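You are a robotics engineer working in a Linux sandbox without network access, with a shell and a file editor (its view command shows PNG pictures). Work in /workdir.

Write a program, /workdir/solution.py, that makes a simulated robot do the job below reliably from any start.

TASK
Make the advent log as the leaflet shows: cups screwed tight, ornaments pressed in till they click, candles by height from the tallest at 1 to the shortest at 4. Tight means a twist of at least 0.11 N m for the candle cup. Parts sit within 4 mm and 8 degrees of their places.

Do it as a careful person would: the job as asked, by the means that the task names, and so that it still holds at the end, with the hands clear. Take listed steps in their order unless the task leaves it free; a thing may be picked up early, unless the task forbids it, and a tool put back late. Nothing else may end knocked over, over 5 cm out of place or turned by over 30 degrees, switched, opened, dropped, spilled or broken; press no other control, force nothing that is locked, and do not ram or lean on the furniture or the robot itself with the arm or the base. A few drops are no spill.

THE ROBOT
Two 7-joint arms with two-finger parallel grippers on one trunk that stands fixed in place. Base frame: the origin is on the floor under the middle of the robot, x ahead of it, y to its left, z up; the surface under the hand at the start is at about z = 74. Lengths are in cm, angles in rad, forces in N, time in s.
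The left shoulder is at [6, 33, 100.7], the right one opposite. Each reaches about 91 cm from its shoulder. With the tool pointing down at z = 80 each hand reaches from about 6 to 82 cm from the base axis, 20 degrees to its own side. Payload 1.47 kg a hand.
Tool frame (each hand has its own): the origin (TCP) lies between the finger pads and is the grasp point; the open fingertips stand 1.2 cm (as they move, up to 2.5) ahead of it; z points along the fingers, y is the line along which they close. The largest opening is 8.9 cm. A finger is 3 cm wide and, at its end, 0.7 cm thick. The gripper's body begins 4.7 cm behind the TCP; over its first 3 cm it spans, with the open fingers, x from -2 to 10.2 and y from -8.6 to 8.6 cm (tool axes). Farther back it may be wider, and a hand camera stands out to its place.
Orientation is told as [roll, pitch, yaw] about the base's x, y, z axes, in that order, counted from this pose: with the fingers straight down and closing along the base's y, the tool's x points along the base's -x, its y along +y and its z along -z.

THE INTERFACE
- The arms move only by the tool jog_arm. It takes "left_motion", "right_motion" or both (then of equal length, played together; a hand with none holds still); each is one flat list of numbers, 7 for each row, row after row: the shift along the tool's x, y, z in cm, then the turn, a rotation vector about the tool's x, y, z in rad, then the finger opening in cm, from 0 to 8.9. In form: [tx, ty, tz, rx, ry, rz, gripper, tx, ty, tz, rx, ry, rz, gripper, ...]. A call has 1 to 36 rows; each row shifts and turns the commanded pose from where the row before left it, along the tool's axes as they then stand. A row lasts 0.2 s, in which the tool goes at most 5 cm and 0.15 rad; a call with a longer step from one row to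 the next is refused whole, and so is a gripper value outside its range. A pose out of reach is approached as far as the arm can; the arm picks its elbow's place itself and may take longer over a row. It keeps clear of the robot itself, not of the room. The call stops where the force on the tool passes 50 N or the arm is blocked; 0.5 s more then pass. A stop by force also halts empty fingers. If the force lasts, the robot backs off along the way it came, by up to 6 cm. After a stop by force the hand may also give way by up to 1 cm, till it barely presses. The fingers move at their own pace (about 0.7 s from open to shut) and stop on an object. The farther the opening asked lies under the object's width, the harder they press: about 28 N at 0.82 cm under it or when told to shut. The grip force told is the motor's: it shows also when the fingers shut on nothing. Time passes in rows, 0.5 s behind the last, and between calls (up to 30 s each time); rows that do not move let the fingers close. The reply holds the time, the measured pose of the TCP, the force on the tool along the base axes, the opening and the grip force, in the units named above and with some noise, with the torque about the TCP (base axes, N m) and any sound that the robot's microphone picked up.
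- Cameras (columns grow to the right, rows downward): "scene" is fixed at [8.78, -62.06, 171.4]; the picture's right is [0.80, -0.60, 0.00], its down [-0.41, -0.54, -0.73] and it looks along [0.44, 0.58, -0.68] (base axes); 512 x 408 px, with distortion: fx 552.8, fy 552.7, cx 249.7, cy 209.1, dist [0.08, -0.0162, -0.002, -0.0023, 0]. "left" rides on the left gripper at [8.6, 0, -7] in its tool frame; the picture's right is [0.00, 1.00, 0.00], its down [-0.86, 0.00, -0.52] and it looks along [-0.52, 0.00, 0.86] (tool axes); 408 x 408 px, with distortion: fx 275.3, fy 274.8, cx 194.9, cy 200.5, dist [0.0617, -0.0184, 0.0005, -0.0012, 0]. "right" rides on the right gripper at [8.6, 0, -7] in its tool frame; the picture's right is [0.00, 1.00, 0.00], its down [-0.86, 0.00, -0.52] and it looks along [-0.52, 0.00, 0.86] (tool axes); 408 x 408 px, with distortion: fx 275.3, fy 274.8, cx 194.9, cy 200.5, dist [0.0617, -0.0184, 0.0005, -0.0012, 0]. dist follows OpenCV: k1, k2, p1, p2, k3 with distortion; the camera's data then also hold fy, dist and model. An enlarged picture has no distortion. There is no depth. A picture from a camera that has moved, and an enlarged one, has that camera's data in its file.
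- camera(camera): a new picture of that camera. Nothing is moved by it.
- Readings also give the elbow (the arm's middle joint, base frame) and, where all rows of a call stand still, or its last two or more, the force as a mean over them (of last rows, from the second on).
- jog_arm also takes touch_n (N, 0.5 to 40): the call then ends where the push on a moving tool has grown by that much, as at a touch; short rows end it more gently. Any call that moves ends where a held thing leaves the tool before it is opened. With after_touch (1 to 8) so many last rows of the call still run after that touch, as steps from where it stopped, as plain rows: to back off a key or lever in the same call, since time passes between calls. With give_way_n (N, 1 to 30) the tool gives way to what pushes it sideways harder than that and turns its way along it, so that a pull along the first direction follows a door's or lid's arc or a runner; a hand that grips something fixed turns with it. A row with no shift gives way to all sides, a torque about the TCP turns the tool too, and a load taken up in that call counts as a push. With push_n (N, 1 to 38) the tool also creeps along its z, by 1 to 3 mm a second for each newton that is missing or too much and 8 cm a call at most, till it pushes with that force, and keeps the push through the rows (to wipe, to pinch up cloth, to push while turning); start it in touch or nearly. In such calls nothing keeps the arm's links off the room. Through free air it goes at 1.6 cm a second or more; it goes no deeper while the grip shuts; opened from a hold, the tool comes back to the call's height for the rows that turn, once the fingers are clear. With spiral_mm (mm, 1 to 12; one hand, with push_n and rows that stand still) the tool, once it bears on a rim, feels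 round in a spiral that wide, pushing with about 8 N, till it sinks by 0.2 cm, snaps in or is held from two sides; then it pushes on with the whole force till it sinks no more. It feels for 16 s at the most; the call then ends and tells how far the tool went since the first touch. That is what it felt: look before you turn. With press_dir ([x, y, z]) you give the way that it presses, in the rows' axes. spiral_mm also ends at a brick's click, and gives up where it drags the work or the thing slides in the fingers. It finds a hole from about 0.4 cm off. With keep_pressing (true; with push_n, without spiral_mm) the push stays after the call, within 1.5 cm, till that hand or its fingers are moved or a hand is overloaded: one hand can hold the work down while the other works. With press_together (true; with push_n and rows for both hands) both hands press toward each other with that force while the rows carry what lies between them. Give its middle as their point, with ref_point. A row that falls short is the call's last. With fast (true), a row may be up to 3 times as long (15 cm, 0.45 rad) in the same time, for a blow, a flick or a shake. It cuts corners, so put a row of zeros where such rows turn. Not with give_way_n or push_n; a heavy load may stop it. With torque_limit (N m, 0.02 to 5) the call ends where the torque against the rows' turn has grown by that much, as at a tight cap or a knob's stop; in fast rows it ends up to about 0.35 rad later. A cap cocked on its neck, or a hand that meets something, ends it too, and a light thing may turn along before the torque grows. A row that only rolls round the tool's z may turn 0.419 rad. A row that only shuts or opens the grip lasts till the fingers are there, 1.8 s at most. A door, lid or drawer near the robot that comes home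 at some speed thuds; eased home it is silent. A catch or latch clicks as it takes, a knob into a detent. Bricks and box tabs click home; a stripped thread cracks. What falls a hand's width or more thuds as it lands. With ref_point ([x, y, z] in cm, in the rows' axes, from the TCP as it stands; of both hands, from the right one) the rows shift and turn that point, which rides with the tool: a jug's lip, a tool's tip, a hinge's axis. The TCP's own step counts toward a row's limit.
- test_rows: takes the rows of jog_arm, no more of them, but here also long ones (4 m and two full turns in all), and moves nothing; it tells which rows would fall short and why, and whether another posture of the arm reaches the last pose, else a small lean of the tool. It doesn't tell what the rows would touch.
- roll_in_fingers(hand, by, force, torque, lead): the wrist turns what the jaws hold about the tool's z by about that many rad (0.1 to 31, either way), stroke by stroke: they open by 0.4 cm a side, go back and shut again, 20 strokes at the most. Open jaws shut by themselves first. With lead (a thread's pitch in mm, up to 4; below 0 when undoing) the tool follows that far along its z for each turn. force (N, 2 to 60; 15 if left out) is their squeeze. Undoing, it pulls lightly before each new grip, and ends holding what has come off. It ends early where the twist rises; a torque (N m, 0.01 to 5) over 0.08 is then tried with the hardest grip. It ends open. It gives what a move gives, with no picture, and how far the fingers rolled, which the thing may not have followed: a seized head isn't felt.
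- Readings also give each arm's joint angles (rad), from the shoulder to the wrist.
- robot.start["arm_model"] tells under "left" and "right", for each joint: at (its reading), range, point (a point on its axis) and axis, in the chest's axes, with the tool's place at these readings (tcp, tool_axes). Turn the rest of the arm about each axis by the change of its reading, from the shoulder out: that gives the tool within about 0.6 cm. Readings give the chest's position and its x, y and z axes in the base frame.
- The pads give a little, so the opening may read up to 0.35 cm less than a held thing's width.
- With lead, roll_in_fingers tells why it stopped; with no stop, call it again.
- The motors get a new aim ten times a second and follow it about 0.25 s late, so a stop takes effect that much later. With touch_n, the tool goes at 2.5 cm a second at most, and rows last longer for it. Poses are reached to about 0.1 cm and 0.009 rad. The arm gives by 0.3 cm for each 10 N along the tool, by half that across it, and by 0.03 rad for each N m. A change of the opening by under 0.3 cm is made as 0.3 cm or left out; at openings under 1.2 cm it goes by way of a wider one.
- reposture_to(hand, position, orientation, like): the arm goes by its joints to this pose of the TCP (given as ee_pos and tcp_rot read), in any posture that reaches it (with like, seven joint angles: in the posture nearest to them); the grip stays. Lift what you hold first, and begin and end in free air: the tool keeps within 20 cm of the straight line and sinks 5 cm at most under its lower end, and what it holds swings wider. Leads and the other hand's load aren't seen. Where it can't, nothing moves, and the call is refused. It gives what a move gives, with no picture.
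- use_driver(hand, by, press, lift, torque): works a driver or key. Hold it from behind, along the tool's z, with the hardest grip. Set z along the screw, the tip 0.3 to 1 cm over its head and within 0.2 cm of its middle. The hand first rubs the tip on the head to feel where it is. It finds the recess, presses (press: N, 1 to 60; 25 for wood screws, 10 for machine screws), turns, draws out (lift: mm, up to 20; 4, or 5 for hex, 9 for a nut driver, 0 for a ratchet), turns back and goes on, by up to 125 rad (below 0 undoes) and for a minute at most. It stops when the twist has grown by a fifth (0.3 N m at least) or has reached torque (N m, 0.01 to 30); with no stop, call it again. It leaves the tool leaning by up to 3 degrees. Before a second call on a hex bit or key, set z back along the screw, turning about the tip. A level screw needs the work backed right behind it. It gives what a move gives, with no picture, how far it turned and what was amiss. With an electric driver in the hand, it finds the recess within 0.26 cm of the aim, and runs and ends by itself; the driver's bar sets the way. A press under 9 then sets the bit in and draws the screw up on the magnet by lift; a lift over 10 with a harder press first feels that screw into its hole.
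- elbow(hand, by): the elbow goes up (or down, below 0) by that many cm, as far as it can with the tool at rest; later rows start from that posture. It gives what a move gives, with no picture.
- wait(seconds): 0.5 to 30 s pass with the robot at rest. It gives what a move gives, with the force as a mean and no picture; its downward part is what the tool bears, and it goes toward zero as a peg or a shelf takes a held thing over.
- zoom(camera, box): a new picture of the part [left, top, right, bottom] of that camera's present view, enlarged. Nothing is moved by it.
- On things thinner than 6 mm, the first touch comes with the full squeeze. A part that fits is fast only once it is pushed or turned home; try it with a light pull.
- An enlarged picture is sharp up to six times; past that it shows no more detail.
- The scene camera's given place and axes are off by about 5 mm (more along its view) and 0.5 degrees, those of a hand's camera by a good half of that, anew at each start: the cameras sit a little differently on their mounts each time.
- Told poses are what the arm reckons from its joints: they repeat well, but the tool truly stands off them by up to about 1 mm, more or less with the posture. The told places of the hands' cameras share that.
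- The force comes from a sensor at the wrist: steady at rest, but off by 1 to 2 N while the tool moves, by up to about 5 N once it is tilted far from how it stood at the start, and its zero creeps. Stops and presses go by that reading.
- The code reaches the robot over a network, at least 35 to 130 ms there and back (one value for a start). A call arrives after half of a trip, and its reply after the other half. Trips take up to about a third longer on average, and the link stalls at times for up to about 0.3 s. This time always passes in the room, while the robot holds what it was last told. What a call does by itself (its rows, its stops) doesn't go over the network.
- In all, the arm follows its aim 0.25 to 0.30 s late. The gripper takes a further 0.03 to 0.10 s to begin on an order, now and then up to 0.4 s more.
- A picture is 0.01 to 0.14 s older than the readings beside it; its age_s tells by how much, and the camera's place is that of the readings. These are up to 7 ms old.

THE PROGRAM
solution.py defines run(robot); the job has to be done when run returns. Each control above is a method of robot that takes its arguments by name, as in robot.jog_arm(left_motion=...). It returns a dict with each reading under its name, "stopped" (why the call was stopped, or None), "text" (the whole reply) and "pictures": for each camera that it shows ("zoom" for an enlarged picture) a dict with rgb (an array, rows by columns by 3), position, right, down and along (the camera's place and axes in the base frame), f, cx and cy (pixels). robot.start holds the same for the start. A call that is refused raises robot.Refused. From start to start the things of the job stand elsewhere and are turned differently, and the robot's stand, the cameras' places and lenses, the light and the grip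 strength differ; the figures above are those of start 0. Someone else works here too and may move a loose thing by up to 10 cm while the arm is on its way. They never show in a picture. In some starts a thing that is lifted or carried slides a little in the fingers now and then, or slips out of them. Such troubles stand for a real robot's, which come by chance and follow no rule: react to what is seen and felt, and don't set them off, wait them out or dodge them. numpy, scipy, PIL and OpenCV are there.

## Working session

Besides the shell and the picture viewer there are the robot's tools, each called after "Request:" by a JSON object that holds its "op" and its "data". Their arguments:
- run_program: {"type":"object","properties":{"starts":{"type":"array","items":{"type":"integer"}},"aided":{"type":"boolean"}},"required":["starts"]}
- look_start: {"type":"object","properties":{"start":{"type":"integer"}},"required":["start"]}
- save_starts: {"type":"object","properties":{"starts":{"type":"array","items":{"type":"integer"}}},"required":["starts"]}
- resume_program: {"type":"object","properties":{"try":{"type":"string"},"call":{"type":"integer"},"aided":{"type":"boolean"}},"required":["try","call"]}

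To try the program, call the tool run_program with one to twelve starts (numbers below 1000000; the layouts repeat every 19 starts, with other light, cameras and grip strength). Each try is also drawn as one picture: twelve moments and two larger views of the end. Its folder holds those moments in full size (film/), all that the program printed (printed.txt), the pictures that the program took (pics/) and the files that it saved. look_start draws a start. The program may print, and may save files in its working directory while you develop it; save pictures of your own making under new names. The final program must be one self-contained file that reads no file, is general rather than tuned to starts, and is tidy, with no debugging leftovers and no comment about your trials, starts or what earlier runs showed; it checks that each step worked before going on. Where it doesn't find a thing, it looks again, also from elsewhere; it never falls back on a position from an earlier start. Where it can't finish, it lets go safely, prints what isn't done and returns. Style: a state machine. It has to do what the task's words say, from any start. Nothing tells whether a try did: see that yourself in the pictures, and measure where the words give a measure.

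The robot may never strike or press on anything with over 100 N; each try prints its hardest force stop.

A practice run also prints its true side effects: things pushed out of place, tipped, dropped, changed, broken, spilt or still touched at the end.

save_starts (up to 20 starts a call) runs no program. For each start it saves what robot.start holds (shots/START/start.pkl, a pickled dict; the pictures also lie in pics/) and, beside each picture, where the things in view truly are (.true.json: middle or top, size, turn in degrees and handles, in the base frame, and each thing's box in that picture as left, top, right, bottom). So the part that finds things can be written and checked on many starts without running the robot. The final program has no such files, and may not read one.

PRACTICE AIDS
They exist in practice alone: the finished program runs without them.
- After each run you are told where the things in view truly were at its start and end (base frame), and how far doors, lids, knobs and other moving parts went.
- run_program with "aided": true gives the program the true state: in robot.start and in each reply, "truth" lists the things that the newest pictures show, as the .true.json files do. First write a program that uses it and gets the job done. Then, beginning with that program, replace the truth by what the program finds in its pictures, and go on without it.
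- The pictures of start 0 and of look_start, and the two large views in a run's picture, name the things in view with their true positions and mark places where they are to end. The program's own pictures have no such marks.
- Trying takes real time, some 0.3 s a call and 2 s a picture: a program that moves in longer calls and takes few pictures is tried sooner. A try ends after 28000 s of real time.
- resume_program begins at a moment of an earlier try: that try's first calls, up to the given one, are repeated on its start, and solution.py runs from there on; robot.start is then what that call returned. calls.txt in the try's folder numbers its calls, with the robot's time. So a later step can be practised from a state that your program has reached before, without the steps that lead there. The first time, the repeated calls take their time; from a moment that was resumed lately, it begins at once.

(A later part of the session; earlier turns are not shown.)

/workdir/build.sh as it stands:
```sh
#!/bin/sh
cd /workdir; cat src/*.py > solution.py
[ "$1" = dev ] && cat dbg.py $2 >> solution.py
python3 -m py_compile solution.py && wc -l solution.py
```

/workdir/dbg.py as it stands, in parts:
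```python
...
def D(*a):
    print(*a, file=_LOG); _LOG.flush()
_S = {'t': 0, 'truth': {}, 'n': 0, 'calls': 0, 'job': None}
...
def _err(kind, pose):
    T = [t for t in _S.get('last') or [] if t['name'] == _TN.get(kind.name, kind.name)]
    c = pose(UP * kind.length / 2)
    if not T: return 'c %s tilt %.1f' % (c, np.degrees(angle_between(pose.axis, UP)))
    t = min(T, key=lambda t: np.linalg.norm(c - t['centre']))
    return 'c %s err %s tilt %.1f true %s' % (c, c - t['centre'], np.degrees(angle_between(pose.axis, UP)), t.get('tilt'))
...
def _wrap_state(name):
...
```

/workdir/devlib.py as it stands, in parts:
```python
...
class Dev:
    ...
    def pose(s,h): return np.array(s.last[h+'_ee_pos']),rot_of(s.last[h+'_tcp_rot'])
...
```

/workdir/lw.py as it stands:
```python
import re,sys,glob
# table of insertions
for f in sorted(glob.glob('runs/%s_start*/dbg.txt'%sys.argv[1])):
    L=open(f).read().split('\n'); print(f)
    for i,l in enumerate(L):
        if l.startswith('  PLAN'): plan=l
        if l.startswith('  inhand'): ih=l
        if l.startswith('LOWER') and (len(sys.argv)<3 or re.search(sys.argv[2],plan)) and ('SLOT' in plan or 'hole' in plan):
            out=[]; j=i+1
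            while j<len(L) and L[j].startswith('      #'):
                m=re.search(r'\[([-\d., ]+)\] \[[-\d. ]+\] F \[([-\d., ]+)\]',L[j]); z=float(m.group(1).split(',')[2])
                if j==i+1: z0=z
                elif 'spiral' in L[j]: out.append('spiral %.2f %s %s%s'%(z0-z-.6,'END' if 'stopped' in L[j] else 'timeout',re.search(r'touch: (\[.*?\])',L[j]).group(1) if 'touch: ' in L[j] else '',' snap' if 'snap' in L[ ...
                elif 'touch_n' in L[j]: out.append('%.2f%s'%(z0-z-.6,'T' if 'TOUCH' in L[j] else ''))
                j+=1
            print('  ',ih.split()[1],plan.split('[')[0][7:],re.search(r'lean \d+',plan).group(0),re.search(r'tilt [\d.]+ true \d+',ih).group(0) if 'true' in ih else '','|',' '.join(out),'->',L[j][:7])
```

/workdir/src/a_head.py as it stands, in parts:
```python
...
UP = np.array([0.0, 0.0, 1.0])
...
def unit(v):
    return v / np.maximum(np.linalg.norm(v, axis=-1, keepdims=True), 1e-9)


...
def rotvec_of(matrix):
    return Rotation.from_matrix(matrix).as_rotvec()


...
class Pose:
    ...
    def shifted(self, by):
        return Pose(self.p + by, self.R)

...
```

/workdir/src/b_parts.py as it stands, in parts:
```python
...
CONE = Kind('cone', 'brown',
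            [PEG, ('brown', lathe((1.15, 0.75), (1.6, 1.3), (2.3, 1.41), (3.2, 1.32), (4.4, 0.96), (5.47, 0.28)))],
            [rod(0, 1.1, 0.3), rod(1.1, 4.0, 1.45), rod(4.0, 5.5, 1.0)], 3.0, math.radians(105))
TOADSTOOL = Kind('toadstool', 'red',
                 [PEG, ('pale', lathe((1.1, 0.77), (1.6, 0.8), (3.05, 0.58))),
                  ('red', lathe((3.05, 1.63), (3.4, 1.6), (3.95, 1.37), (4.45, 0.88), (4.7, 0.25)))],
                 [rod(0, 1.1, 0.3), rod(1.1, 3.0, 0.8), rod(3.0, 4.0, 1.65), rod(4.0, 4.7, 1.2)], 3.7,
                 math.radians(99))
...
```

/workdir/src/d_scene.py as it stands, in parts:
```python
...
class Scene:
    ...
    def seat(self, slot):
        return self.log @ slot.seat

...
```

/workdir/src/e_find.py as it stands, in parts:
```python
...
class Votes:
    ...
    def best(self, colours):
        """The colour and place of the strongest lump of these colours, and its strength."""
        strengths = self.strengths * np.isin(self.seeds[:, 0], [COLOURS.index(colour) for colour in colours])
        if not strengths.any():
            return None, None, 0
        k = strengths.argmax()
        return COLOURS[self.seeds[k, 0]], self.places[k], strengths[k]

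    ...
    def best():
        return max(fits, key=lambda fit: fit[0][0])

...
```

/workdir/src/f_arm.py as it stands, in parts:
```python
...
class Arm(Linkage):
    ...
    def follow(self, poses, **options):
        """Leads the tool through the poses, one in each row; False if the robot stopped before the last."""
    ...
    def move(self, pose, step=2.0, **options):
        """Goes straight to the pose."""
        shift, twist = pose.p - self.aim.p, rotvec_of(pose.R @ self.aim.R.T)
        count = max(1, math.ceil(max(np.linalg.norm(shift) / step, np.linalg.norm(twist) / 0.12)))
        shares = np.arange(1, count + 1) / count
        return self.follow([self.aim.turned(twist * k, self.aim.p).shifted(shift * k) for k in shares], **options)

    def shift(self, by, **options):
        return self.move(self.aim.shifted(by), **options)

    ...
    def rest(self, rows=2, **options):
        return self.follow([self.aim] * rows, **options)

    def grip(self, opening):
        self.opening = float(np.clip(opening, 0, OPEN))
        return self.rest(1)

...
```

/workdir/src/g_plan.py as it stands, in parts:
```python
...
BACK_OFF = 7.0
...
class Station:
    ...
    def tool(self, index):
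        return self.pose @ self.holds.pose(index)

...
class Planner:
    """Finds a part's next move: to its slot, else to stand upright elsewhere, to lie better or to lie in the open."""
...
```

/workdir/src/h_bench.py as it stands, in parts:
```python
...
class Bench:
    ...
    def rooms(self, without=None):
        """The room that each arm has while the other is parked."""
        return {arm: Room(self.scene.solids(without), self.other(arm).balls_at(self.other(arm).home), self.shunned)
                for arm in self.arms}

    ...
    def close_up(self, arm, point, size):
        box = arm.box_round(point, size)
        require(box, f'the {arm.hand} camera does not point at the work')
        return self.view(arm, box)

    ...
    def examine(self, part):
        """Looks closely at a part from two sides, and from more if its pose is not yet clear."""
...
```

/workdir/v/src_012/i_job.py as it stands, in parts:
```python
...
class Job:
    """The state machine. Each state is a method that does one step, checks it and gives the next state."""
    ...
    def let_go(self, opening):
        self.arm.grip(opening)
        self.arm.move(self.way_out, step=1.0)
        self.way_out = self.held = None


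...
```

```bash
cd /workdir && for s in 18 10 11 6 4 0; do echo "== $s"; grep -n '!!\|PLAN' runs/017_start$s/dbg.txt | cut -c1-150 | grep -B1 '!!' | grep -v '^--' | head -14; done
```

```text
== 18
438:  PLAN cone [ 40. -20.  75.] 106 left -> SLOT [49.2  0.2 77.9] lean 83 w 2.88 hold [1.98 0.   2.74] cost 8.4 = 3.6 1.5 3.2
469:  !! press Trouble('no free way for the left arm')
472:  !! survey Trouble('no free way for the left arm')
475:  !! survey Trouble('no free way for the left arm')
478:  !! survey Trouble('no free way for the left arm')
481:  !! survey Trouble('no free way for the left arm')
484:  !! survey Trouble('no free way for the left arm')
== 10
312:  PLAN cone [ 65. -29.  77.] 0 right -> SLOT [63.7 -3.1 77.9] lean 0 w 2.88 hold [0.   0.   4.15] cost 1.2 = 1.1 0.1 0.0
328:  !! align Trouble('the cone is not to be made out in the fingers')
372:  PLAN cone [ 59. -10.  75.] 107 right -> SLOT [63.4 12.4 77.9] lean 83 w 2.88 hold [1.98 0.   2.74] cost 10.8 = 3.6 0.8 6.2
386:  !! carry Trouble('no free way for the right arm')
576:  PLAN toadstool [56.  4. 81.] 0 right -> SLOT [55.7  4.5 77.9] lean 0 w 3.28 hold [0.   0.   4.19] cost 0.6 = 0.6 0.0 0.0
599:  !! release Trouble('the toadstool did not stay where it was put')
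640:  PLAN toadstool [71.  5. 82.] 36 left -> SLOT [55.7  4.5 77.9] lean 22 w 3.28 hold [0.37 0.   4.12] cost 1.4 = 1.1 0.1 0.2
673:  !! release Trouble('the toadstool did not stay where it was put')
712:  PLAN toadstool [54. 23. 76.] 68 left -> SLOT [71.3  4.8 77.9] lean 45 w 3.28 hold [1.62 0.   4.4 ] cost 4.7 = 3.1 0.7 0.7
730:  !! align Trouble('the toadstool is not to be made out in the fingers')
846:  PLAN toadstool [71.  5. 81.] 0 left -> SLOT [71.2  4.9 77.9] lean 7 w 3.28 hold [0.12 0.   4.19] cost 1.0 = 0.8 0.2 0.0
862:  !! align Trouble('the toadstool sits too badly in the fingers')
== 11
109:  PLAN cup [55. 26. 77.] 0 left -> SLOT [54.7  9.9 78.8] lean 0 w 2.9 hold [0.  0.  3.3] cost 0.5 = 0.5 0.0 0.0
119:  !! grasp Trouble('the cup has slipped out')
602:  PLAN star [ 38. -23.  75.] 92 right -> SLOT [59.2  4.9 77.9] lean 83 w 4.87 hold [2.29 0.   8.7 ] cost 12.0 = 6.5 1.8 3.5
613:  !! carry Trouble('the right arm was stopped on its way')
677:  PLAN shortest candle [59. 28. 77.] 0 left -> SLOT [54.7  9.8 79.7] lean 0 w 1.97 hold [0.   0.   4.48] cost 1.5 = 0.9 0.0 0.6
695:  !! align Trouble('the shortest candle sits too badly in the fingers')
740:  PLAN shortest candle [59. 27. 78.] 31 left -> SLOT [54.7  9.8 79.7] lean 7 w 1.97 hold [0.48 0.   4.43] cost 2.5 = 1.4 0.3 0.9
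794:  !! lower Trouble('the shortest candle does not go down')
839:  !! choose Trouble('the tall candle is not where it was')
877:  !! choose Trouble('the tall candle is not where it was')
== 6
612:  PLAN toadstool [ 59. -37.  78.] 0 right -> SLOT [71.6 -6.6 77.9] lean 7 w 3.28 hold [0.18 0.   4.68] cost 1.1 = 1.1 0.0 0.0
647:  !! press Trouble('the toadstool did not click')
701:  PLAN toadstool [56. -8. 82.] 36 right -> SLOT [56.  -8.1 77.9] lean 0 w 3.28 hold [0.   0.   4.19] cost 1.1 = 0.6 0.5 0.0
753:  !! press Trouble('the toadstool is not in its place')
801:  !! choose Trouble('no toadstool is to be seen')
847:  !! choose Trouble('no toadstool is to be seen')
== 4
477:  PLAN toadstool [ 43. -20.  76.] 98 right -> SLOT [69.7  1.3 77.9] lean 32 w 3.28 hold [1.38 0.   4.1 ] cost 6.6 = 2.3 3.4 0.7
521:  !! release Trouble('the toadstool did not stay where it was put')
584:  PLAN toadstool [69.  2. 81.] 0 left -> SLOT [69.7  1.3 77.9] lean 7 w 3.28 hold [0.12 0.   4.19] cost 1.1 = 0.8 0.2 0.0
601:  !! align Trouble('the toadstool sits too badly in the fingers')
963:  PLAN toadstool [69.  1. 81.] 0 left -> SLOT [69.7  1.3 77.9] lean 7 w 3.28 hold [0.12 0.   4.19] cost 1.0 = 0.8 0.2 0.0
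986:  !! release Trouble('the toadstool did not stay where it was put')
1061:  PLAN toadstool [62.  3. 80.] 61 left -> SLOT [69.7  1.3 77.9] lean 45 w 3.28 hold [1.41 0.   4.61] cost 3.8 = 2.8 0.1 0.7
1098:  !! press Trouble('the toadstool did not click')
1188:  PLAN shortest candle [69. 30. 77.] 0 left -> SLOT [56.5 -0.5 79.7] lean 0 w 1.97 hold [0.   0.   4.48] cost 1.5 = 0.9 0.0 0.6
1203:  !! align Trouble('the log is not where it was')
== 0
158:  PLAN cup [ 73. -10.  77.] 0 right -> SLOT [70.9  2.  78.8] lean 14 w 2.9 hold [0.31 0.   3.96] cost 1.2 = 1.1 0.1 0.1
174:  !! align Trouble('the cup is not to be made out in the fingers')
456:  PLAN toadstool [ 66. -11.  78.] 0 right -> SLOT [66.  -1.3 77.9] lean 0 w 3.28 hold [0.   0.   4.19] cost 0.6 = 0.6 0.0 0.0
511:  !! release Trouble('the toadstool did not stay where it was put')
548:  PLAN toadstool [68.  1. 80.] 66 right -> SLOT [65.9 -1.2 77.9] lean 69 w 3.28 hold [1.39 0.   3.74] cost 5.4 = 2.4 0.7 2.0
574:  !! release Trouble('the toadstool did not stay where it was put')
792:  PLAN short candle [77. 34. 78.] 0 left -> SLOT [61.1  1.9 79.7] lean 7 w 1.97 hold [0.48 0.   5.83] cost 1.5 = 1.4 0.1 0.0
845:  !! lower Trouble('the short candle does not go down')
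```

```bash
cd /workdir && python3 lw.py 017 'cone|star|cup|candle' | cut -c1-160 | head -100
```

```text
runs/017_start0/dbg.txt
   d2 cup  lean 0 tilt 1.2 true 1 | 0.50T -> RELEASE
   d6 cup  lean 7 tilt 1.2 true 0 | 0.48T -> RELEASE
   d12 cup  lean 14 tilt 0.8 true 1 | 0.53T -> RELEASE
   d16 cup  lean 0 tilt 1.0 true 0 | 0.62T -> RELEASE
   d20 cone  lean 0 tilt 0.8 true 0 | 0.53 -> RELEASE
   d24 cone  lean 22 tilt 0.5 true 0 | 0.63 -> RELEASE
   d49 star  lean 14 tilt 0.5 true 0 | 0.59 -> RELEASE
   d53 shortest candle  lean 0 tilt 0.9 true 0 | 0.38T spiral 1.57 END [-0.12, 0.09, -1.24] -> RELEASE
   d56 short candle  lean 7 tilt 6.0 true 0 | 0.55T spiral 1.07 END [0.04, 0.05, -0.54] -> ALIGN t
   d57 short candle  lean 7 tilt 0.8 true 5 | 0.48T spiral 0.98 END [-0.07, 0.12, -0.52] -> ALIGN t
   d58 short candle  lean 7 tilt 1.2 true 6 | 0.28T spiral 0.98 END [-0.12, 0.04, -0.71] -> ALIGN t
   d59 short candle  lean 7 tilt 1.6 true 5 | 0.38T spiral 0.94 END [-0.09, 0.01, -0.53] ->   !! lo
   d62 short candle  lean 22 tilt 0.6 true 0 | -0.08T spiral 1.50 END [-0.1, -0.25, -1.59] -> RELEASE
   d65 short candle  lean 14 tilt 0.7 true 0 | -0.07T spiral 1.54 END [-0.33, -0.23, -1.6] -> RELEASE
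   d69 short candle  lean 14 tilt 1.5 true 1 | 0.12T spiral 1.69 END [0.1, 0.45, -1.6] -> RELEASE
   d72 short candle  lean 14 tilt 2.3 true 1 | -0.00T spiral 1.57 END [-0.03, 0.42, -1.59] -> RELEASE
   d76 short candle  lean 14 tilt 0.9 true 0 | -0.04T spiral 0.46 END [-0.63, -0.27, -0.48] -> ALIGN t
   d77 short candle  lean 14 tilt 2.0 true 1 | -0.10T spiral 1.47 END [-0.5, -0.31, -1.56] -> RELEASE
   d85 short candle  lean 14 tilt 1.7 true 0 | 0.00T spiral 1.60 END [-0.31, 0.46, -1.6] -> RELEASE
   d88 short candle  lean 14 tilt 2.0 true 1 | 0.01T spiral 1.62 END [-0.25, 0.16, -1.59] -> RELEASE
   d91 short candle  lean 14 tilt 0.3 true 0 | 0.46T spiral 1.59 END [-0.05, 0.0, -1.14] -> RELEASE
   d94 tall candle  lean 14 tilt 2.7 true 0 | 1.58T -> RELEASE
   d97 tallest candle  lean 14 tilt 3.1 true 0 | 1.59T -> RELEASE
runs/017_start10/dbg.txt
   d3 cup  lean 0 tilt 1.0 true 0 | 0.49T -> RELEASE
   d7 cup  lean 0 tilt 1.4 true 0 | 0.51T -> RELEASE
   d11 cup  lean 7 tilt 0.3 true 0 | 0.43T -> RELEASE
   d17 cup  lean 32 tilt 4.4 true 4 | 0.49T -> RELEASE
   d27 cone  lean 69 tilt 4.8 true 5 | 0.61 -> RELEASE
   d31 cone  lean 7 tilt 2.0 true 2 | 0.19T spiral 0.99 END [-0.09, 0.0, -0.83] -> RELEASE
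runs/017_start11/dbg.txt
   d3 cup  lean 0 tilt 1.1 true 0 | 0.55T -> RELEASE
   d9 cup  lean 0 tilt 0.9 true 1 | 0.15T spiral 0.51 END [-0.01, 0.04, -0.03] -> RELEASE
   d13 cup  lean 0 tilt 1.2 true 1 | 0.52T -> RELEASE
   d19 cup  lean 32 tilt 0.3 true 1 | 0.41T -> RELEASE
   d23 cone  lean 0 tilt 1.4 true 0 | 0.07T spiral 1.05 END [-0.16, -0.09, -0.97] -> RELEASE
   d27 cone  lean 7 tilt 1.0 true 0 | 0.20T spiral 1.17 timeout [-0.13, -0.37, -0.17] -> ALIGN t
   d28 cone  lean 7 tilt 2.5 true 5 | -0.22T spiral 0.60 END [0.04, 0.07, -0.79] -> RELEASE
   d45 star  lean 83 tilt 4.0 true 4 | 0.05T spiral 1.14 END [0.02, 0.0, -0.11] snap -> RELEASE
   d51 shortest candle  lean 7 tilt 1.0 true 9 | -0.27T spiral 0.58 END [-0.27, -0.14, -0.88] -> ALIGN t
   d52 shortest candle  lean 7 tilt 0.8 true 8 | -0.32T spiral 0.55 END [-0.3, -0.08, -0.86] -> ALIGN t
   d53 shortest candle  lean 7 tilt 0.8 true 8 | -0.33T spiral 0.53 END [-0.34, -0.08, -0.85] -> ALIGN t
   d54 shortest candle  lean 7 tilt 1.1 true 8 | -0.32T spiral 0.92 END [-0.14, 0.07, -1.26] ->   !! lo
runs/017_start18/dbg.txt
   d3 cup  lean 0 tilt 0.4 true 0 | 0.47T -> RELEASE
   d7 cup  lean 0 tilt 0.3 true 0 | 0.45T -> RELEASE
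   d11 cup  lean 0 tilt 0.4 true 1 | 0.50T -> RELEASE
   d18 cup  lean 7 tilt 0.5 true 0 | 0.56T -> RELEASE
   d23 cone  lean 0 tilt 1.9 true 0 | 0.54 -> RELEASE
   d29 cone  lean 83 tilt 1.6 true 0 | 0.60 -> RELEASE
runs/017_start4/dbg.txt
   d3 cup  lean 0 tilt 0.4 true 0 | 0.48T -> RELEASE
   d7 cup  lean 0 tilt 1.2 true 0 | 0.49T -> RELEASE
   d11 cup  lean 0 tilt 0.6 true 1 | 0.49T -> RELEASE
   d17 cup  lean 32 tilt 3.5 true 4 | 0.51T -> RELEASE
   d22 cone  lean 63 tilt 0.7 true 1 | 0.65 -> RELEASE
   d26 cone  lean 7 tilt 0.8 true 1 | 0.64 -> RELEASE
   d111 star  lean 0 tilt 0.5 true 0 | 0.55 -> RELEASE
runs/017_start6/dbg.txt
   d2 cup  lean 0 tilt 1.2 true 0 | 0.40T -> RELEASE
   d6 cup  lean 0 tilt 0.6 true 1 | 0.43T -> RELEASE
   d10 cup  lean 7 tilt 2.2 true 1 | 0.19T spiral 0.63 END [-0.13, -0.21, -0.09] -> RELEASE
   d14 cup  lean 7 tilt 0.4 true 0 | 0.48T -> RELEASE
   d22 cone  lean 75 tilt 2.8 true 1 | 0.01T spiral 0.84 END [-0.04, 0.0, -0.85] -> RELEASE
   d28 cone  lean 83 tilt 4.7 true 2 | 0.58 -> RELEASE
   d31 cone  lean 0 tilt 0.5 true 1 | 0.03T spiral 0.95 END [-0.08, 0.05, -0.91] -> RELEASE
```

```bash
cd /workdir && grep -n "inhand d32\|inhand d36" runs/017_start11/dbg.txt | head; awk '/inhand d32/{f=1} f{print; n++} n>38{exit}' runs/017_start11/dbg.txt | cut -c1-250
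```

```text
505:  inhand d32 toadstool foot moved [-0.02 -0.    0.02] axis [ 0.49 -0.18] yaw -0.1 c [58.99 -2.88 82.77] err [-0.01  0.02  0.07] tilt 0.5 true 0 [10.31 11.12]
548:  inhand d36 toadstool foot moved [0.08 0.05 0.01] axis [-1.35 -0.45] yaw 0.0 c [59.49 12.77 82.6 ] err [-0.11  0.07 -0.1 ] tilt 1.4 true 0 [11.79 12.03]
  inhand d32 toadstool foot moved [-0.02 -0.    0.02] axis [ 0.49 -0.18] yaw -0.1 c [58.99 -2.88 82.77] err [-0.01  0.02  0.07] tilt 0.5 true 0 [10.31 11.12]
      #480 723 rep l  [35.47, 22.51, 105.4] [  0. -24. -45.] F [-0.5, -0.2, 0.5] Tz 0.01 w 4.03 ('q', array([ 0.2 , -0.9 ,  0.  ,  2.62,  0.26,  1.08,  2.47]))  
LOWER t=723 cpu=37
      #481 724 jog r  [58.98, -2.87, 83.14] [ -0.   0. 148.] F [0.5, -0.7, 0.1] Tz 0.01 w 3.15   
      #482 726 jog r {'touch_n': 4} [58.95, -2.9, 82.35] [ -0.   0. 148.] F [0.0, -0.5, -0.2] Tz 0.01 w 3.15  stopped in row 9 (right): TOUCH 
      #483 740 jog r {'push_n': 5, 'spiral_mm': 3.5} [58.9, -3.01, 81.97] [ -2.   1. 148.] F [1.4, -0.3, 0.3] Tz 0.01 w 3.15  stopped in row 3 (right): it sank and bears again, or is held from two sides ['the right tool went since the first touch: [-
RELEASE t=740 cpu=37
      #484 741 jog r  [58.89, -3.01, 81.96] [ -2.   1. 148.] F [0.1, -0.5, 0.0] Tz 0.01 w 4.79   
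      #485 743 jog r  [58.71, -3.19, 88.97] [ -2.   1. 148.] F [0.3, -0.3, -0.2] Tz 0.01 w 4.79   
  confirm d33 toadstool moved [-0.33  0.1  -0.  ] c [58.64 -2.81 79.85] err [-0.26  0.19 -0.45] tilt 0.0 true 1 [7.38 7.44]
CHOOSE t=743 cpu=37
PRESS t=743 cpu=37
      #487 744 jog r  [58.71, -3.19, 88.96] [ -2.   1. 148.] F [0.2, -0.8, 0.0] Tz 0.01 w 0.0   
      #488 745 rep r  [58.95, -2.77, 88.31] [  0.   0. 147.] F [0.2, -0.6, -0.1] Tz 0.01 w 0.0 ('q', array([ 0.53,  0.55, -0.01,  1.54,  0.  ,  1.06,  1.09]))  
  confirm d34 toadstool moved [-0.03  0.03 -0.  ] c [58.61 -2.78 79.85] err [-0.29  0.22 -0.45] tilt 0.0 true 1 [7.37 7.43]
      #490 746 jog r  [58.91, -2.78, 85.27] [  0.   0. 147.] F [0.2, -0.7, 0.1] Tz 0.01 w 0.0   
      #491 748 jog r {'touch_n': 3} [58.98, -2.79, 85.07] [  0.   0. 147.] F [0.2, 0.2, 0.6] Tz 0.0 w 0.0  stopped in row 6 (right): TOUCH 
      #492 749 jog r  [58.95, -2.83, 85.07] [ -0.   0. 147.] F [-0.1, -0.3, 2.7] Tz 0.01 w 0.0   
      #493 750 jog r  [59.03, -2.79, 85.07] [ -0.   0. 147.] F [-0.2, -0.8, 6.6] Tz 0.01 w 0.0   
      #494 750 jog r  [58.98, -2.71, 85.07] [ -0.   0. 147.] F [-0.4, 0.3, 8.8] Tz 0.01 w 0.0   
      #495 751 jog r  [58.87, -2.8, 85.05] [ -1.   0. 147.] F [-0.4, -0.7, 12.6] Tz 0.0 w 0.0   
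      #496 752 jog r  [59.01, -2.83, 85.01] [ -1.   0. 147.] F [-0.5, -0.5, 14.7] Tz 0.01 w 0.0   
      #497 753 jog r  [58.93, -2.83, 84.95] [ -1.   1. 147.] F [-0.9, -0.7, 17.2] Tz 0.0 w 0.0   
      #498 754 jog r  [58.97, -2.84, 84.91] [ -1.   1. 147.] F [-0.6, -0.7, 19.2] Tz 0.01 w 0.0   
      #499 754 jog r  [58.85, -2.82, 84.53] [ -1.   1. 147.] F [-0.3, 0.1, 17.3] Tz 0.01 w 0.0   ['heard: snap']
      #500 756 jog r  [58.88, -2.81, 84.64] [  0.  -0. 146.] F [0.5, -0.1, -0.2] Tz 0.01 w 0.0   
      #501 756 jog r  [58.88, -2.8, 84.65] [  0.  -0. 147.] F [0.1, -0.1, -0.4] Tz 0.01 w 0.0   
      #502 758 jog r  [58.89, -2.82, 88.4] [ -0.  -0. 147.] F [0.1, 0.0, -0.2] Tz 0.0 w 0.0   
CHOOSE t=758 cpu=38
  PLAN toadstool [ 53. -29.  78.] 0 right -> SLOT [59.5 12.7 77.9] lean 7 w 3.28 hold [0.18 0.   4.68] cost 1.6 = 1.1 0.0 0.5
APPROACH t=758 cpu=39
      #503 760 jog r  [58.89, -2.81, 88.37] [  0.  -0. 147.] F [0.3, -0.4, -0.1] Tz 0.0 w 4.76   
      #504 763 rep r  [53.1, -27.64, 86.2] [  0.   7. 100.] F [0.2, -0.8, -0.3] Tz 0.01 w 4.76 ('q', array([ 0.17,  0.15, -0.02,  2.18, -0.16,  0.81,  1.67]))  
  confirm d35 toadstool moved [-0.01  0.06  0.  ] c [ 53.19 -28.78  76.85] err [-0.01  0.12  0.05] tilt 0.0 true 0 [7.17 7.47]
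GRASP t=763 cpu=39
      #506 767 jog r {'touch_n': 6} [53.18, -28.7, 79.2] [  0.   7. 100.] F [-0.1, -0.5, -0.3] Tz 0.01 w 4.76   
      #507 768 jog r  [53.18, -28.7, 79.21] [  0.   7. 100.] F [0.3, -0.4, 0.1] Tz 0.0 w 3.25   
      #508 770 jog r {'touch_n': 12} [53.15, -28.66, 81.6] [  0.   7. 100.] F [0.3, -0.6, -0.3] Tz 0.0 w 3.25   
CARRY t=770 cpu=39
```

```bash
cd /workdir && cat x2.py; cat > x3.py <<'EOF'

# ---- experiment: force against depth for pegs set in with known offsets
_S['order'] = [TOADSTOOL, CONE, TOADSTOOL]
def _choose(self):
    scene = self.scene
    if not _S['order']: return None
    kind = _S['order'].pop(0)
    parts = [p for p in scene.loose_parts if p.kind is kind]
    for part in parts:
        if part.tilt > 0.1 and not part.views: self.bench.examine(part)
    parts.sort(key=lambda part: part.tilt)
    for part in parts:
        self.transfer = Planner(scene, self.bench.rooms(part), part).best(0)
        if self.transfer: return self.approach
    return self.choose
Job.choose = _choose; _wrap_state('choose')
def _settle(arm, pose, n=3):
    for _ in range(n):
        off = pose.p - arm.pose.p
        if np.linalg.norm(off) < 0.025: break
        arm.shift(off)
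    return pose.p - arm.pose.p
def _truth(self, kind):
    self.bench.close_up(self.arm, self.arm.pose.p, 8)
    return _err(kind, self.arm.pose @ self.held)
def _descend(arm, z0, zmin, most=8, step=0.1):
    arm.rest(2); f0 = arm.force; p0 = arm.pose.p; out = []
    for _ in range(30):
        arm.follow([arm.aim.shifted(-UP * step)] * 3)
        f = arm.force - f0; d = (arm.pose.p - p0)
        out.append('%.2f:(%.1f %.1f %.1f|%.2f %.2f)' % (z0 - arm.pose.p[2], f @ arm.pose.R[:, 0], f @ arm.pose.R[:, 1], f[2], d @ arm.pose.R[:, 0], d @ arm.pose.R[:, 1]))
        if f[2] > most or arm.pose.p[2] < zmin: break
    return ' '.join(out)
def _lower(self):
    arm, goal, kind = self.arm, self.transfer.goal, self.transfer.part.kind
    rim = self.tool.shifted(UP * goal.depth); w = arm.width
    arm.move(rim.shifted(UP * 0.15), step=1.0)
    D('EXP', kind.name, 'open loop miss', rim.p + UP * 0.15 - arm.pose.p, np.degrees(rotvec_of(rim.R @ arm.pose.R.T)), 'settled', _settle(arm, rim.shifted(UP * 0.15)))
    D('EXP first', _descend(arm, rim.p[2], rim.p[2] - 0.7))
    D('EXP', _truth(self, kind))
    if arm.pose.p[2] > rim.p[2] - 0.35:
        arm.rest(3, push_n=5, spiral_mm=3.5, press_dir=(-UP @ arm.pose.R).tolist())
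        D('EXP spiral', rim.p - arm.pose.p, _truth(self, kind))
    def reseat():
        arm.aim = arm.pose
        arm.grip(w + 0.9); arm.rest(3); arm.grip(0); arm.rest(2)
        D('EXP reseated', rim.p - arm.pose.p, _truth(self, kind))
        return arm.pose
    home = reseat(); depth = 0.55 if kind is TOADSTOOL else 1.0
    for r, ax in [(0, 0), (0.08, 0), (0.08, 1), (0.15, 0), (0.15, 1), (-0.15, 0), (-0.15, 1), (0.22, 0), (0.22, 1), (0.32, 0), (0.32, 1)]:
        way = unit(home.R[:, ax] * [1, 1, 0])
        arm.move(home.shifted(UP * (depth + 0.4)), step=0.3)
        top = home.shifted(UP * (depth + 0.15) + way * r)
        arm.move(top); m = _settle(arm, top)
        D('EXP off %.2f %s' % (r, 'xy'[ax]), m, _descend(arm, home.p[2] + depth, home.p[2] + depth - 0.6))
        D('EXP     ', _truth(self, kind))
        if arm.pose.p[2] > home.p[2] + depth - 0.4:
            arm.move(top.shifted(UP * 0.2)); top = home.shifted(UP * (depth + 0.15)); arm.move(top); _settle(arm, top)
            D('EXP   back', _descend(arm, home.p[2] + depth, home.p[2] + depth - 0.6))
            if arm.pose.p[2] > home.p[2] + depth - 0.35:
                arm.rest(3, push_n=5, spiral_mm=3.5, press_dir=(-UP @ arm.pose.R).tolist())
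                D('EXP spiral', home.p - arm.pose.p, _truth(self, kind))
        arm.aim = arm.pose; arm.move(home); _settle(arm, home, 2)
        home = reseat()
        if not arm.holding: break
    goal.slot.part = self.transfer.part; goal.slot.part.pose = self.scene.seat(goal.slot); self.scene.parts.append(goal.slot.part)
    self.way_out = arm.aim.shifted(-BACK_OFF * arm.aim.axis)
    self.let_go(w + 1); self.transfer = None
    return self.choose
Job.lower = _lower; _wrap_state('lower')
def STOP(job, name, nxt): return job.troubles >= 2
EOF
./build.sh dev x3.py
```

```text
def STOP(job, name, nxt): return name == 'survey' or job.troubles >= 2
2251 solution.py
```

Request:
{"op": "run_program", "data": {"starts": [0,11,6,4], "aided": true}}

```text
start 0: the program crashed; ended at 1109 s after 1010 calls; force stops 0; side effects: none; picture: runs/018_start0/film.png
truly, at the start (base frame, cm): log slice middle [66.1, 6.5, 76.6], turned -88.0 degrees; tallest candle middle [71.6, 31.5, 80.6], turned 86.0 degrees; tall candle middle [71.2, 25.6, 79.4], turned 86.0 degrees; short candle middle [76.9, 33.9, 77.7], turned -1.0 degrees; shortest candle middle [65.1, 32.0, 76.9], turned 86.0 degrees; candle cup middle [57.9, 41.0, 77.0], turned 76.0 degrees; candle cup middle [58.6, 24.2, 77.0], turned -83.0 degrees; candle cup middle [72.7, -10.5, 77.0], turned 92.0 degrees; candle cup middle [76.2, -24.9, 77.0], turned -107.0 degrees; frosted cone middle [59.7, -11.0, 77.2], turned -88.0 degrees; frosted cone middle [66.6, -22.7, 77.2], turned -88.0 degrees; wooden toadstool middle [66.2, -10.7, 76.8], turned -88.0 degrees; wooden toadstool middle [60.2, -23.0, 76.8], turned -88.0 degrees; star pick middle [72.9, -16.5, 79.9], turned -88.0 degrees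; two-hook tree half middle [70.3, -69.9, 85.0], turned -90.0 degrees
truly, at the end (base frame, cm): log slice middle [66.0, 6.1, 76.6], turned -85.0 degrees; tallest candle middle [71.6, 31.5, 80.6], turned 86.0 degrees; tall candle middle [71.2, 25.6, 79.4], turned 86.0 degrees; short candle middle [76.9, 33.9, 77.7], turned -1.0 degrees; shortest candle middle [65.1, 32.0, 76.9], turned 86.0 degrees; candle cup middle [57.9, 41.0, 77.0], turned 76.0 degrees; candle cup middle [58.6, 24.2, 77.0], turned -83.0 degrees; candle cup middle [72.7, -10.5, 77.0], turned 92.0 degrees; candle cup middle [76.2, -24.9, 77.0], turned -107.0 degrees; frosted cone middle [59.7, -11.0, 77.2], turned -88.0 degrees; frosted cone middle [58.2, 5.4, 80.3], turned -57.0 degrees; wooden toadstool middle [61.2, 12.2, 79.7], turned 99.0 degrees; wooden toadstool middle [66.2, -1.3, 80.6], turned -71.0 degrees; star pick middle [72.9, -16.5, 79.9], turned -88.0 degrees; candle board middle [65.1, 32.0, 74.8], turned -94.0 degrees; advent log leaflet middle [93.2, 2.5, 87.3], turned -91.0 degrees
Traceback (most recent call last):
  File "solution.py", line 2179, in run
    _S['job'] = Job(_Spy(robot)); _S['job'].run()
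                                  ~~~~~~~~~~~~~^^
  File "solution.py", line 1783, in run
    state = state()
  File "solution.py", line 2143, in g
    if name == 'choose' and nxt.__name__ == 'approach':
                            ^^^^^^^^^^^^
AttributeError: 'NoneType' object has no attribute '__name__'. Did you mean: '__ne__'?

start 11: the program crashed; ended at 1032 s after 954 calls; force stops 0; side effects: none; picture: runs/018_start11/film.png
truly, at the start (base frame, cm): log slice middle [59.4, 5.1, 76.6], turned -90.0 degrees; tallest candle middle [65.0, 29.0, 80.6], turned 97.0 degrees; tall candle middle [65.7, 23.0, 79.4], turned 97.0 degrees; short candle middle [64.4, 34.9, 78.1], turned 97.0 degrees; shortest candle middle [58.6, 28.2, 76.9], turned 97.0 degrees; candle cup middle [55.4, 33.5, 77.0], turned 115.0 degrees; candle cup middle [54.8, 25.8, 77.0], turned 105.0 degrees; candle cup middle [66.1, -16.8, 77.0], turned 91.0 degrees; candle cup middle [74.3, -27.8, 75.4], turned -77.0 degrees; frosted cone middle [53.1, -16.9, 77.2], turned -89.0 degrees; frosted cone middle [59.7, -28.8, 77.2], turned -89.0 degrees; wooden toadstool middle [59.6, -16.8, 76.8], turned -89.0 degrees; wooden toadstool middle [53.2, -28.9, 76.8], turned -89.0 degrees; star pick middle [67.0, -8.6, 74.7], turned -80.0 degrees; pick board middle [59.7, -22.8, 74.8], turned -89.0 degrees
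truly, at the end (base frame, cm): log slice middle [59.8, 5.0, 76.6], turned -93.0 degrees; tallest candle middle [65.0, 29.0, 80.6], turned 97.0 degrees; tall candle middle [65.7, 23.0, 79.4], turned 97.0 degrees; short candle middle [64.4, 34.9, 78.1], turned 97.0 degrees; shortest candle middle [58.6, 28.2, 76.9], turned 97.0 degrees; candle cup middle [55.4, 33.5, 77.0], turned 115.0 degrees; candle cup middle [54.8, 25.8, 77.0], turned 105.0 degrees; candle cup middle [66.1, -16.8, 77.0], turned 90.0 degrees; candle cup middle [74.3, -27.8, 75.4], turned -77.0 degrees; frosted cone middle [53.1, -16.9, 77.2], turned -90.0 degrees; frosted cone middle [52.0, 5.4, 80.3], turned -64.0 degrees; wooden toadstool middle [65.6, -6.7, 76.1], turned -68.0 degrees; wooden toadstool middle [75.9, 8.7, 76.1], turned 122.0 degrees; star pick middle [67.4, -9.3, 74.7], turned -85.0 degrees; candle board middle [58.6, 28.2, 74.8], turned -83.0 degrees; advent log leaflet middle [87.9, 3.8, 87.3], turned -92.0 degrees
Traceback (most recent call last):
  File "solution.py", line 2179, in run
    _S['job'] = Job(_Spy(robot)); _S['job'].run()
                                  ~~~~~~~~~~~~~^^
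  File "solution.py", line 1783, in run
    state = state()
  File "solution.py", line 2143, in g
    if name == 'choose' and nxt.__name__ == 'approach':
                            ^^^^^^^^^^^^
AttributeError: 'NoneType' object has no attribute '__name__'. Did you mean: '__ne__'?

start 6: the program crashed; ended at 701 s after 575 calls; force stops 0; side effects: none; picture: runs/018_start6/film.png
truly, at the start (base frame, cm): log slice middle [64.0, -7.1, 76.6], turned 6.0 degrees; tallest candle middle [70.8, 19.1, 80.6], turned 97.0 degrees; tall candle middle [71.5, 13.1, 79.4], turned 97.0 degrees; short candle middle [77.0, 25.7, 77.7], turned 154.0 degrees; shortest candle middle [64.4, 18.3, 76.9], turned 97.0 degrees; candle cup middle [59.7, 25.9, 77.0], turned -179.0 degrees; candle cup middle [59.8, 13.1, 77.0], turned 146.0 degrees; candle cup middle [77.7, -25.3, 75.4], turned -117.0 degrees; candle cup middle [67.5, -30.8, 77.0], turned 80.0 degrees; frosted cone middle [78.2, -30.0, 75.5], turned 51.0 degrees; frosted cone middle [83.0, -43.2, 75.5], turned -71.0 degrees; wooden toadstool middle [65.8, -25.0, 76.8], turned -90.0 degrees; wooden toadstool middle [59.3, -37.0, 76.8], turned -90.0 degrees; star pick middle [72.3, -31.0, 79.9], turned -90.0 degrees; candle board middle [64.4, 18.3, 74.8], turned -83.0 degrees; pick board middle [65.8, -31.0, 74.8], turned -90.0 degrees
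truly, at the end (base frame, cm): log slice middle [63.6, -6.4, 76.6], turned 1.0 degrees; tallest candle middle [70.8, 19.1, 80.6], turned 97.0 degrees; tall candle middle [71.5, 13.1, 79.4], turned 97.0 degrees; short candle middle [77.0, 25.7, 77.7], turned 154.0 degrees; shortest candle middle [64.4, 18.3, 76.9], turned 97.0 degrees; candle cup middle [59.7, 25.9, 77.0], turned -179.0 degrees; candle cup middle [59.8, 13.1, 77.0], turned 146.0 degrees; candle cup middle [77.7, -25.3, 75.4], turned -117.0 degrees; candle cup middle [67.5, -30.8, 77.0], turned 80.0 degrees; frosted cone middle [78.2, -30.0, 75.5], turned 51.0 degrees; frosted cone middle [83.0, -43.2, 75.5], turned -71.0 degrees; wooden toadstool middle [65.4, -5.2, 79.7], turned -52.0 degrees; wooden toadstool middle [78.9, -4.6, 75.2], turned 141.0 degrees; star pick middle [72.3, -31.0, 79.9], turned -90.0 degrees; advent log leaflet middle [92.9, -6.9, 87.3], turned -91.0 degrees; pick board middle [65.8, -31.0, 74.8], turned -90.0 degrees
Traceback (most recent call last):
  File "solution.py", line 2179, in run
    _S['job'] = Job(_Spy(robot)); _S['job'].run()
                                  ~~~~~~~~~~~~~^^
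  File "solution.py", line 1783, in run
    state = state()
  File "solution.py", line 2143, in g
    if name == 'choose' and nxt.__name__ == 'approach':
                            ^^^^^^^^^^^^
AttributeError: 'NoneType' object has no attribute '__name__'. Did you mean: '__ne__'?

start 4: the program crashed; ended at 904 s after 833 calls; force stops 0; side effects: none; picture: runs/018_start4/film.png
truly, at the start (base frame, cm): log slice middle [62.3, 3.2, 76.6], turned -12.0 degrees; tallest candle middle [75.4, 29.9, 80.6], turned 92.0 degrees; tall candle middle [75.6, 23.9, 79.4], turned 92.0 degrees; short candle middle [75.3, 35.9, 78.1], turned 92.0 degrees; shortest candle middle [68.9, 29.7, 76.9], turned 92.0 degrees; candle cup middle [63.9, 33.5, 77.0], turned -23.0 degrees; candle cup middle [60.0, 25.1, 77.0], turned -143.0 degrees; candle cup middle [72.3, -15.0, 77.0], turned 90.0 degrees; candle cup middle [79.5, -28.6, 75.4], turned 84.0 degrees; frosted cone middle [59.3, -15.0, 77.2], turned -90.0 degrees; frosted cone middle [46.2, -19.6, 75.5], turned -80.0 degrees; wooden toadstool middle [65.8, -15.0, 76.8], turned -90.0 degrees; wooden toadstool middle [55.9, -35.1, 76.1], turned -142.0 degrees; star pick middle [72.3, -21.0, 79.9], turned -90.0 degrees; pick board middle [65.8, -21.0, 74.8], turned -90.0 degrees
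truly, at the end (base frame, cm): log slice middle [62.2, 2.9, 76.6], turned -10.0 degrees; tallest candle middle [75.4, 29.9, 80.6], turned 92.0 degrees; tall candle middle [75.6, 23.9, 79.4], turned 92.0 degrees; short candle middle [75.3, 35.9, 78.1], turned 92.0 degrees; shortest candle middle [68.9, 29.7, 76.9], turned 92.0 degrees; candle cup middle [63.9, 33.5, 77.0], turned -23.0 degrees; candle cup middle [60.0, 25.1, 77.0], turned -143.0 degrees; frosted cone middle [60.9, -4.8, 80.3], turned -81.0 degrees; frosted cone middle [46.2, -19.6, 75.5], turned -80.0 degrees; wooden toadstool middle [54.7, 4.7, 80.7], turned -72.0 degrees; wooden toadstool middle [55.9, -35.1, 76.1], turned -142.0 degrees; pick board middle [65.8, -21.0, 74.8], turned -90.0 degrees; advent log leaflet middle [92.7, 4.6, 87.3], turned -88.0 degrees; candle board middle [68.9, 29.7, 74.8], turned -88.0 degrees
Traceback (most recent call last):
  File "solution.py", line 2179, in run
    _S['job'] = Job(_Spy(robot)); _S['job'].run()
                                  ~~~~~~~~~~~~~^^
  File "solution.py", line 1783, in run
    state = state()
  File "solution.py", line 2143, in g
    if name == 'choose' and nxt.__name__ == 'approach':
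                            ^^^^^^^^^^^^
AttributeError: 'NoneType' object has no attribute '__name__'. Did you mean: '__ne__'?
```

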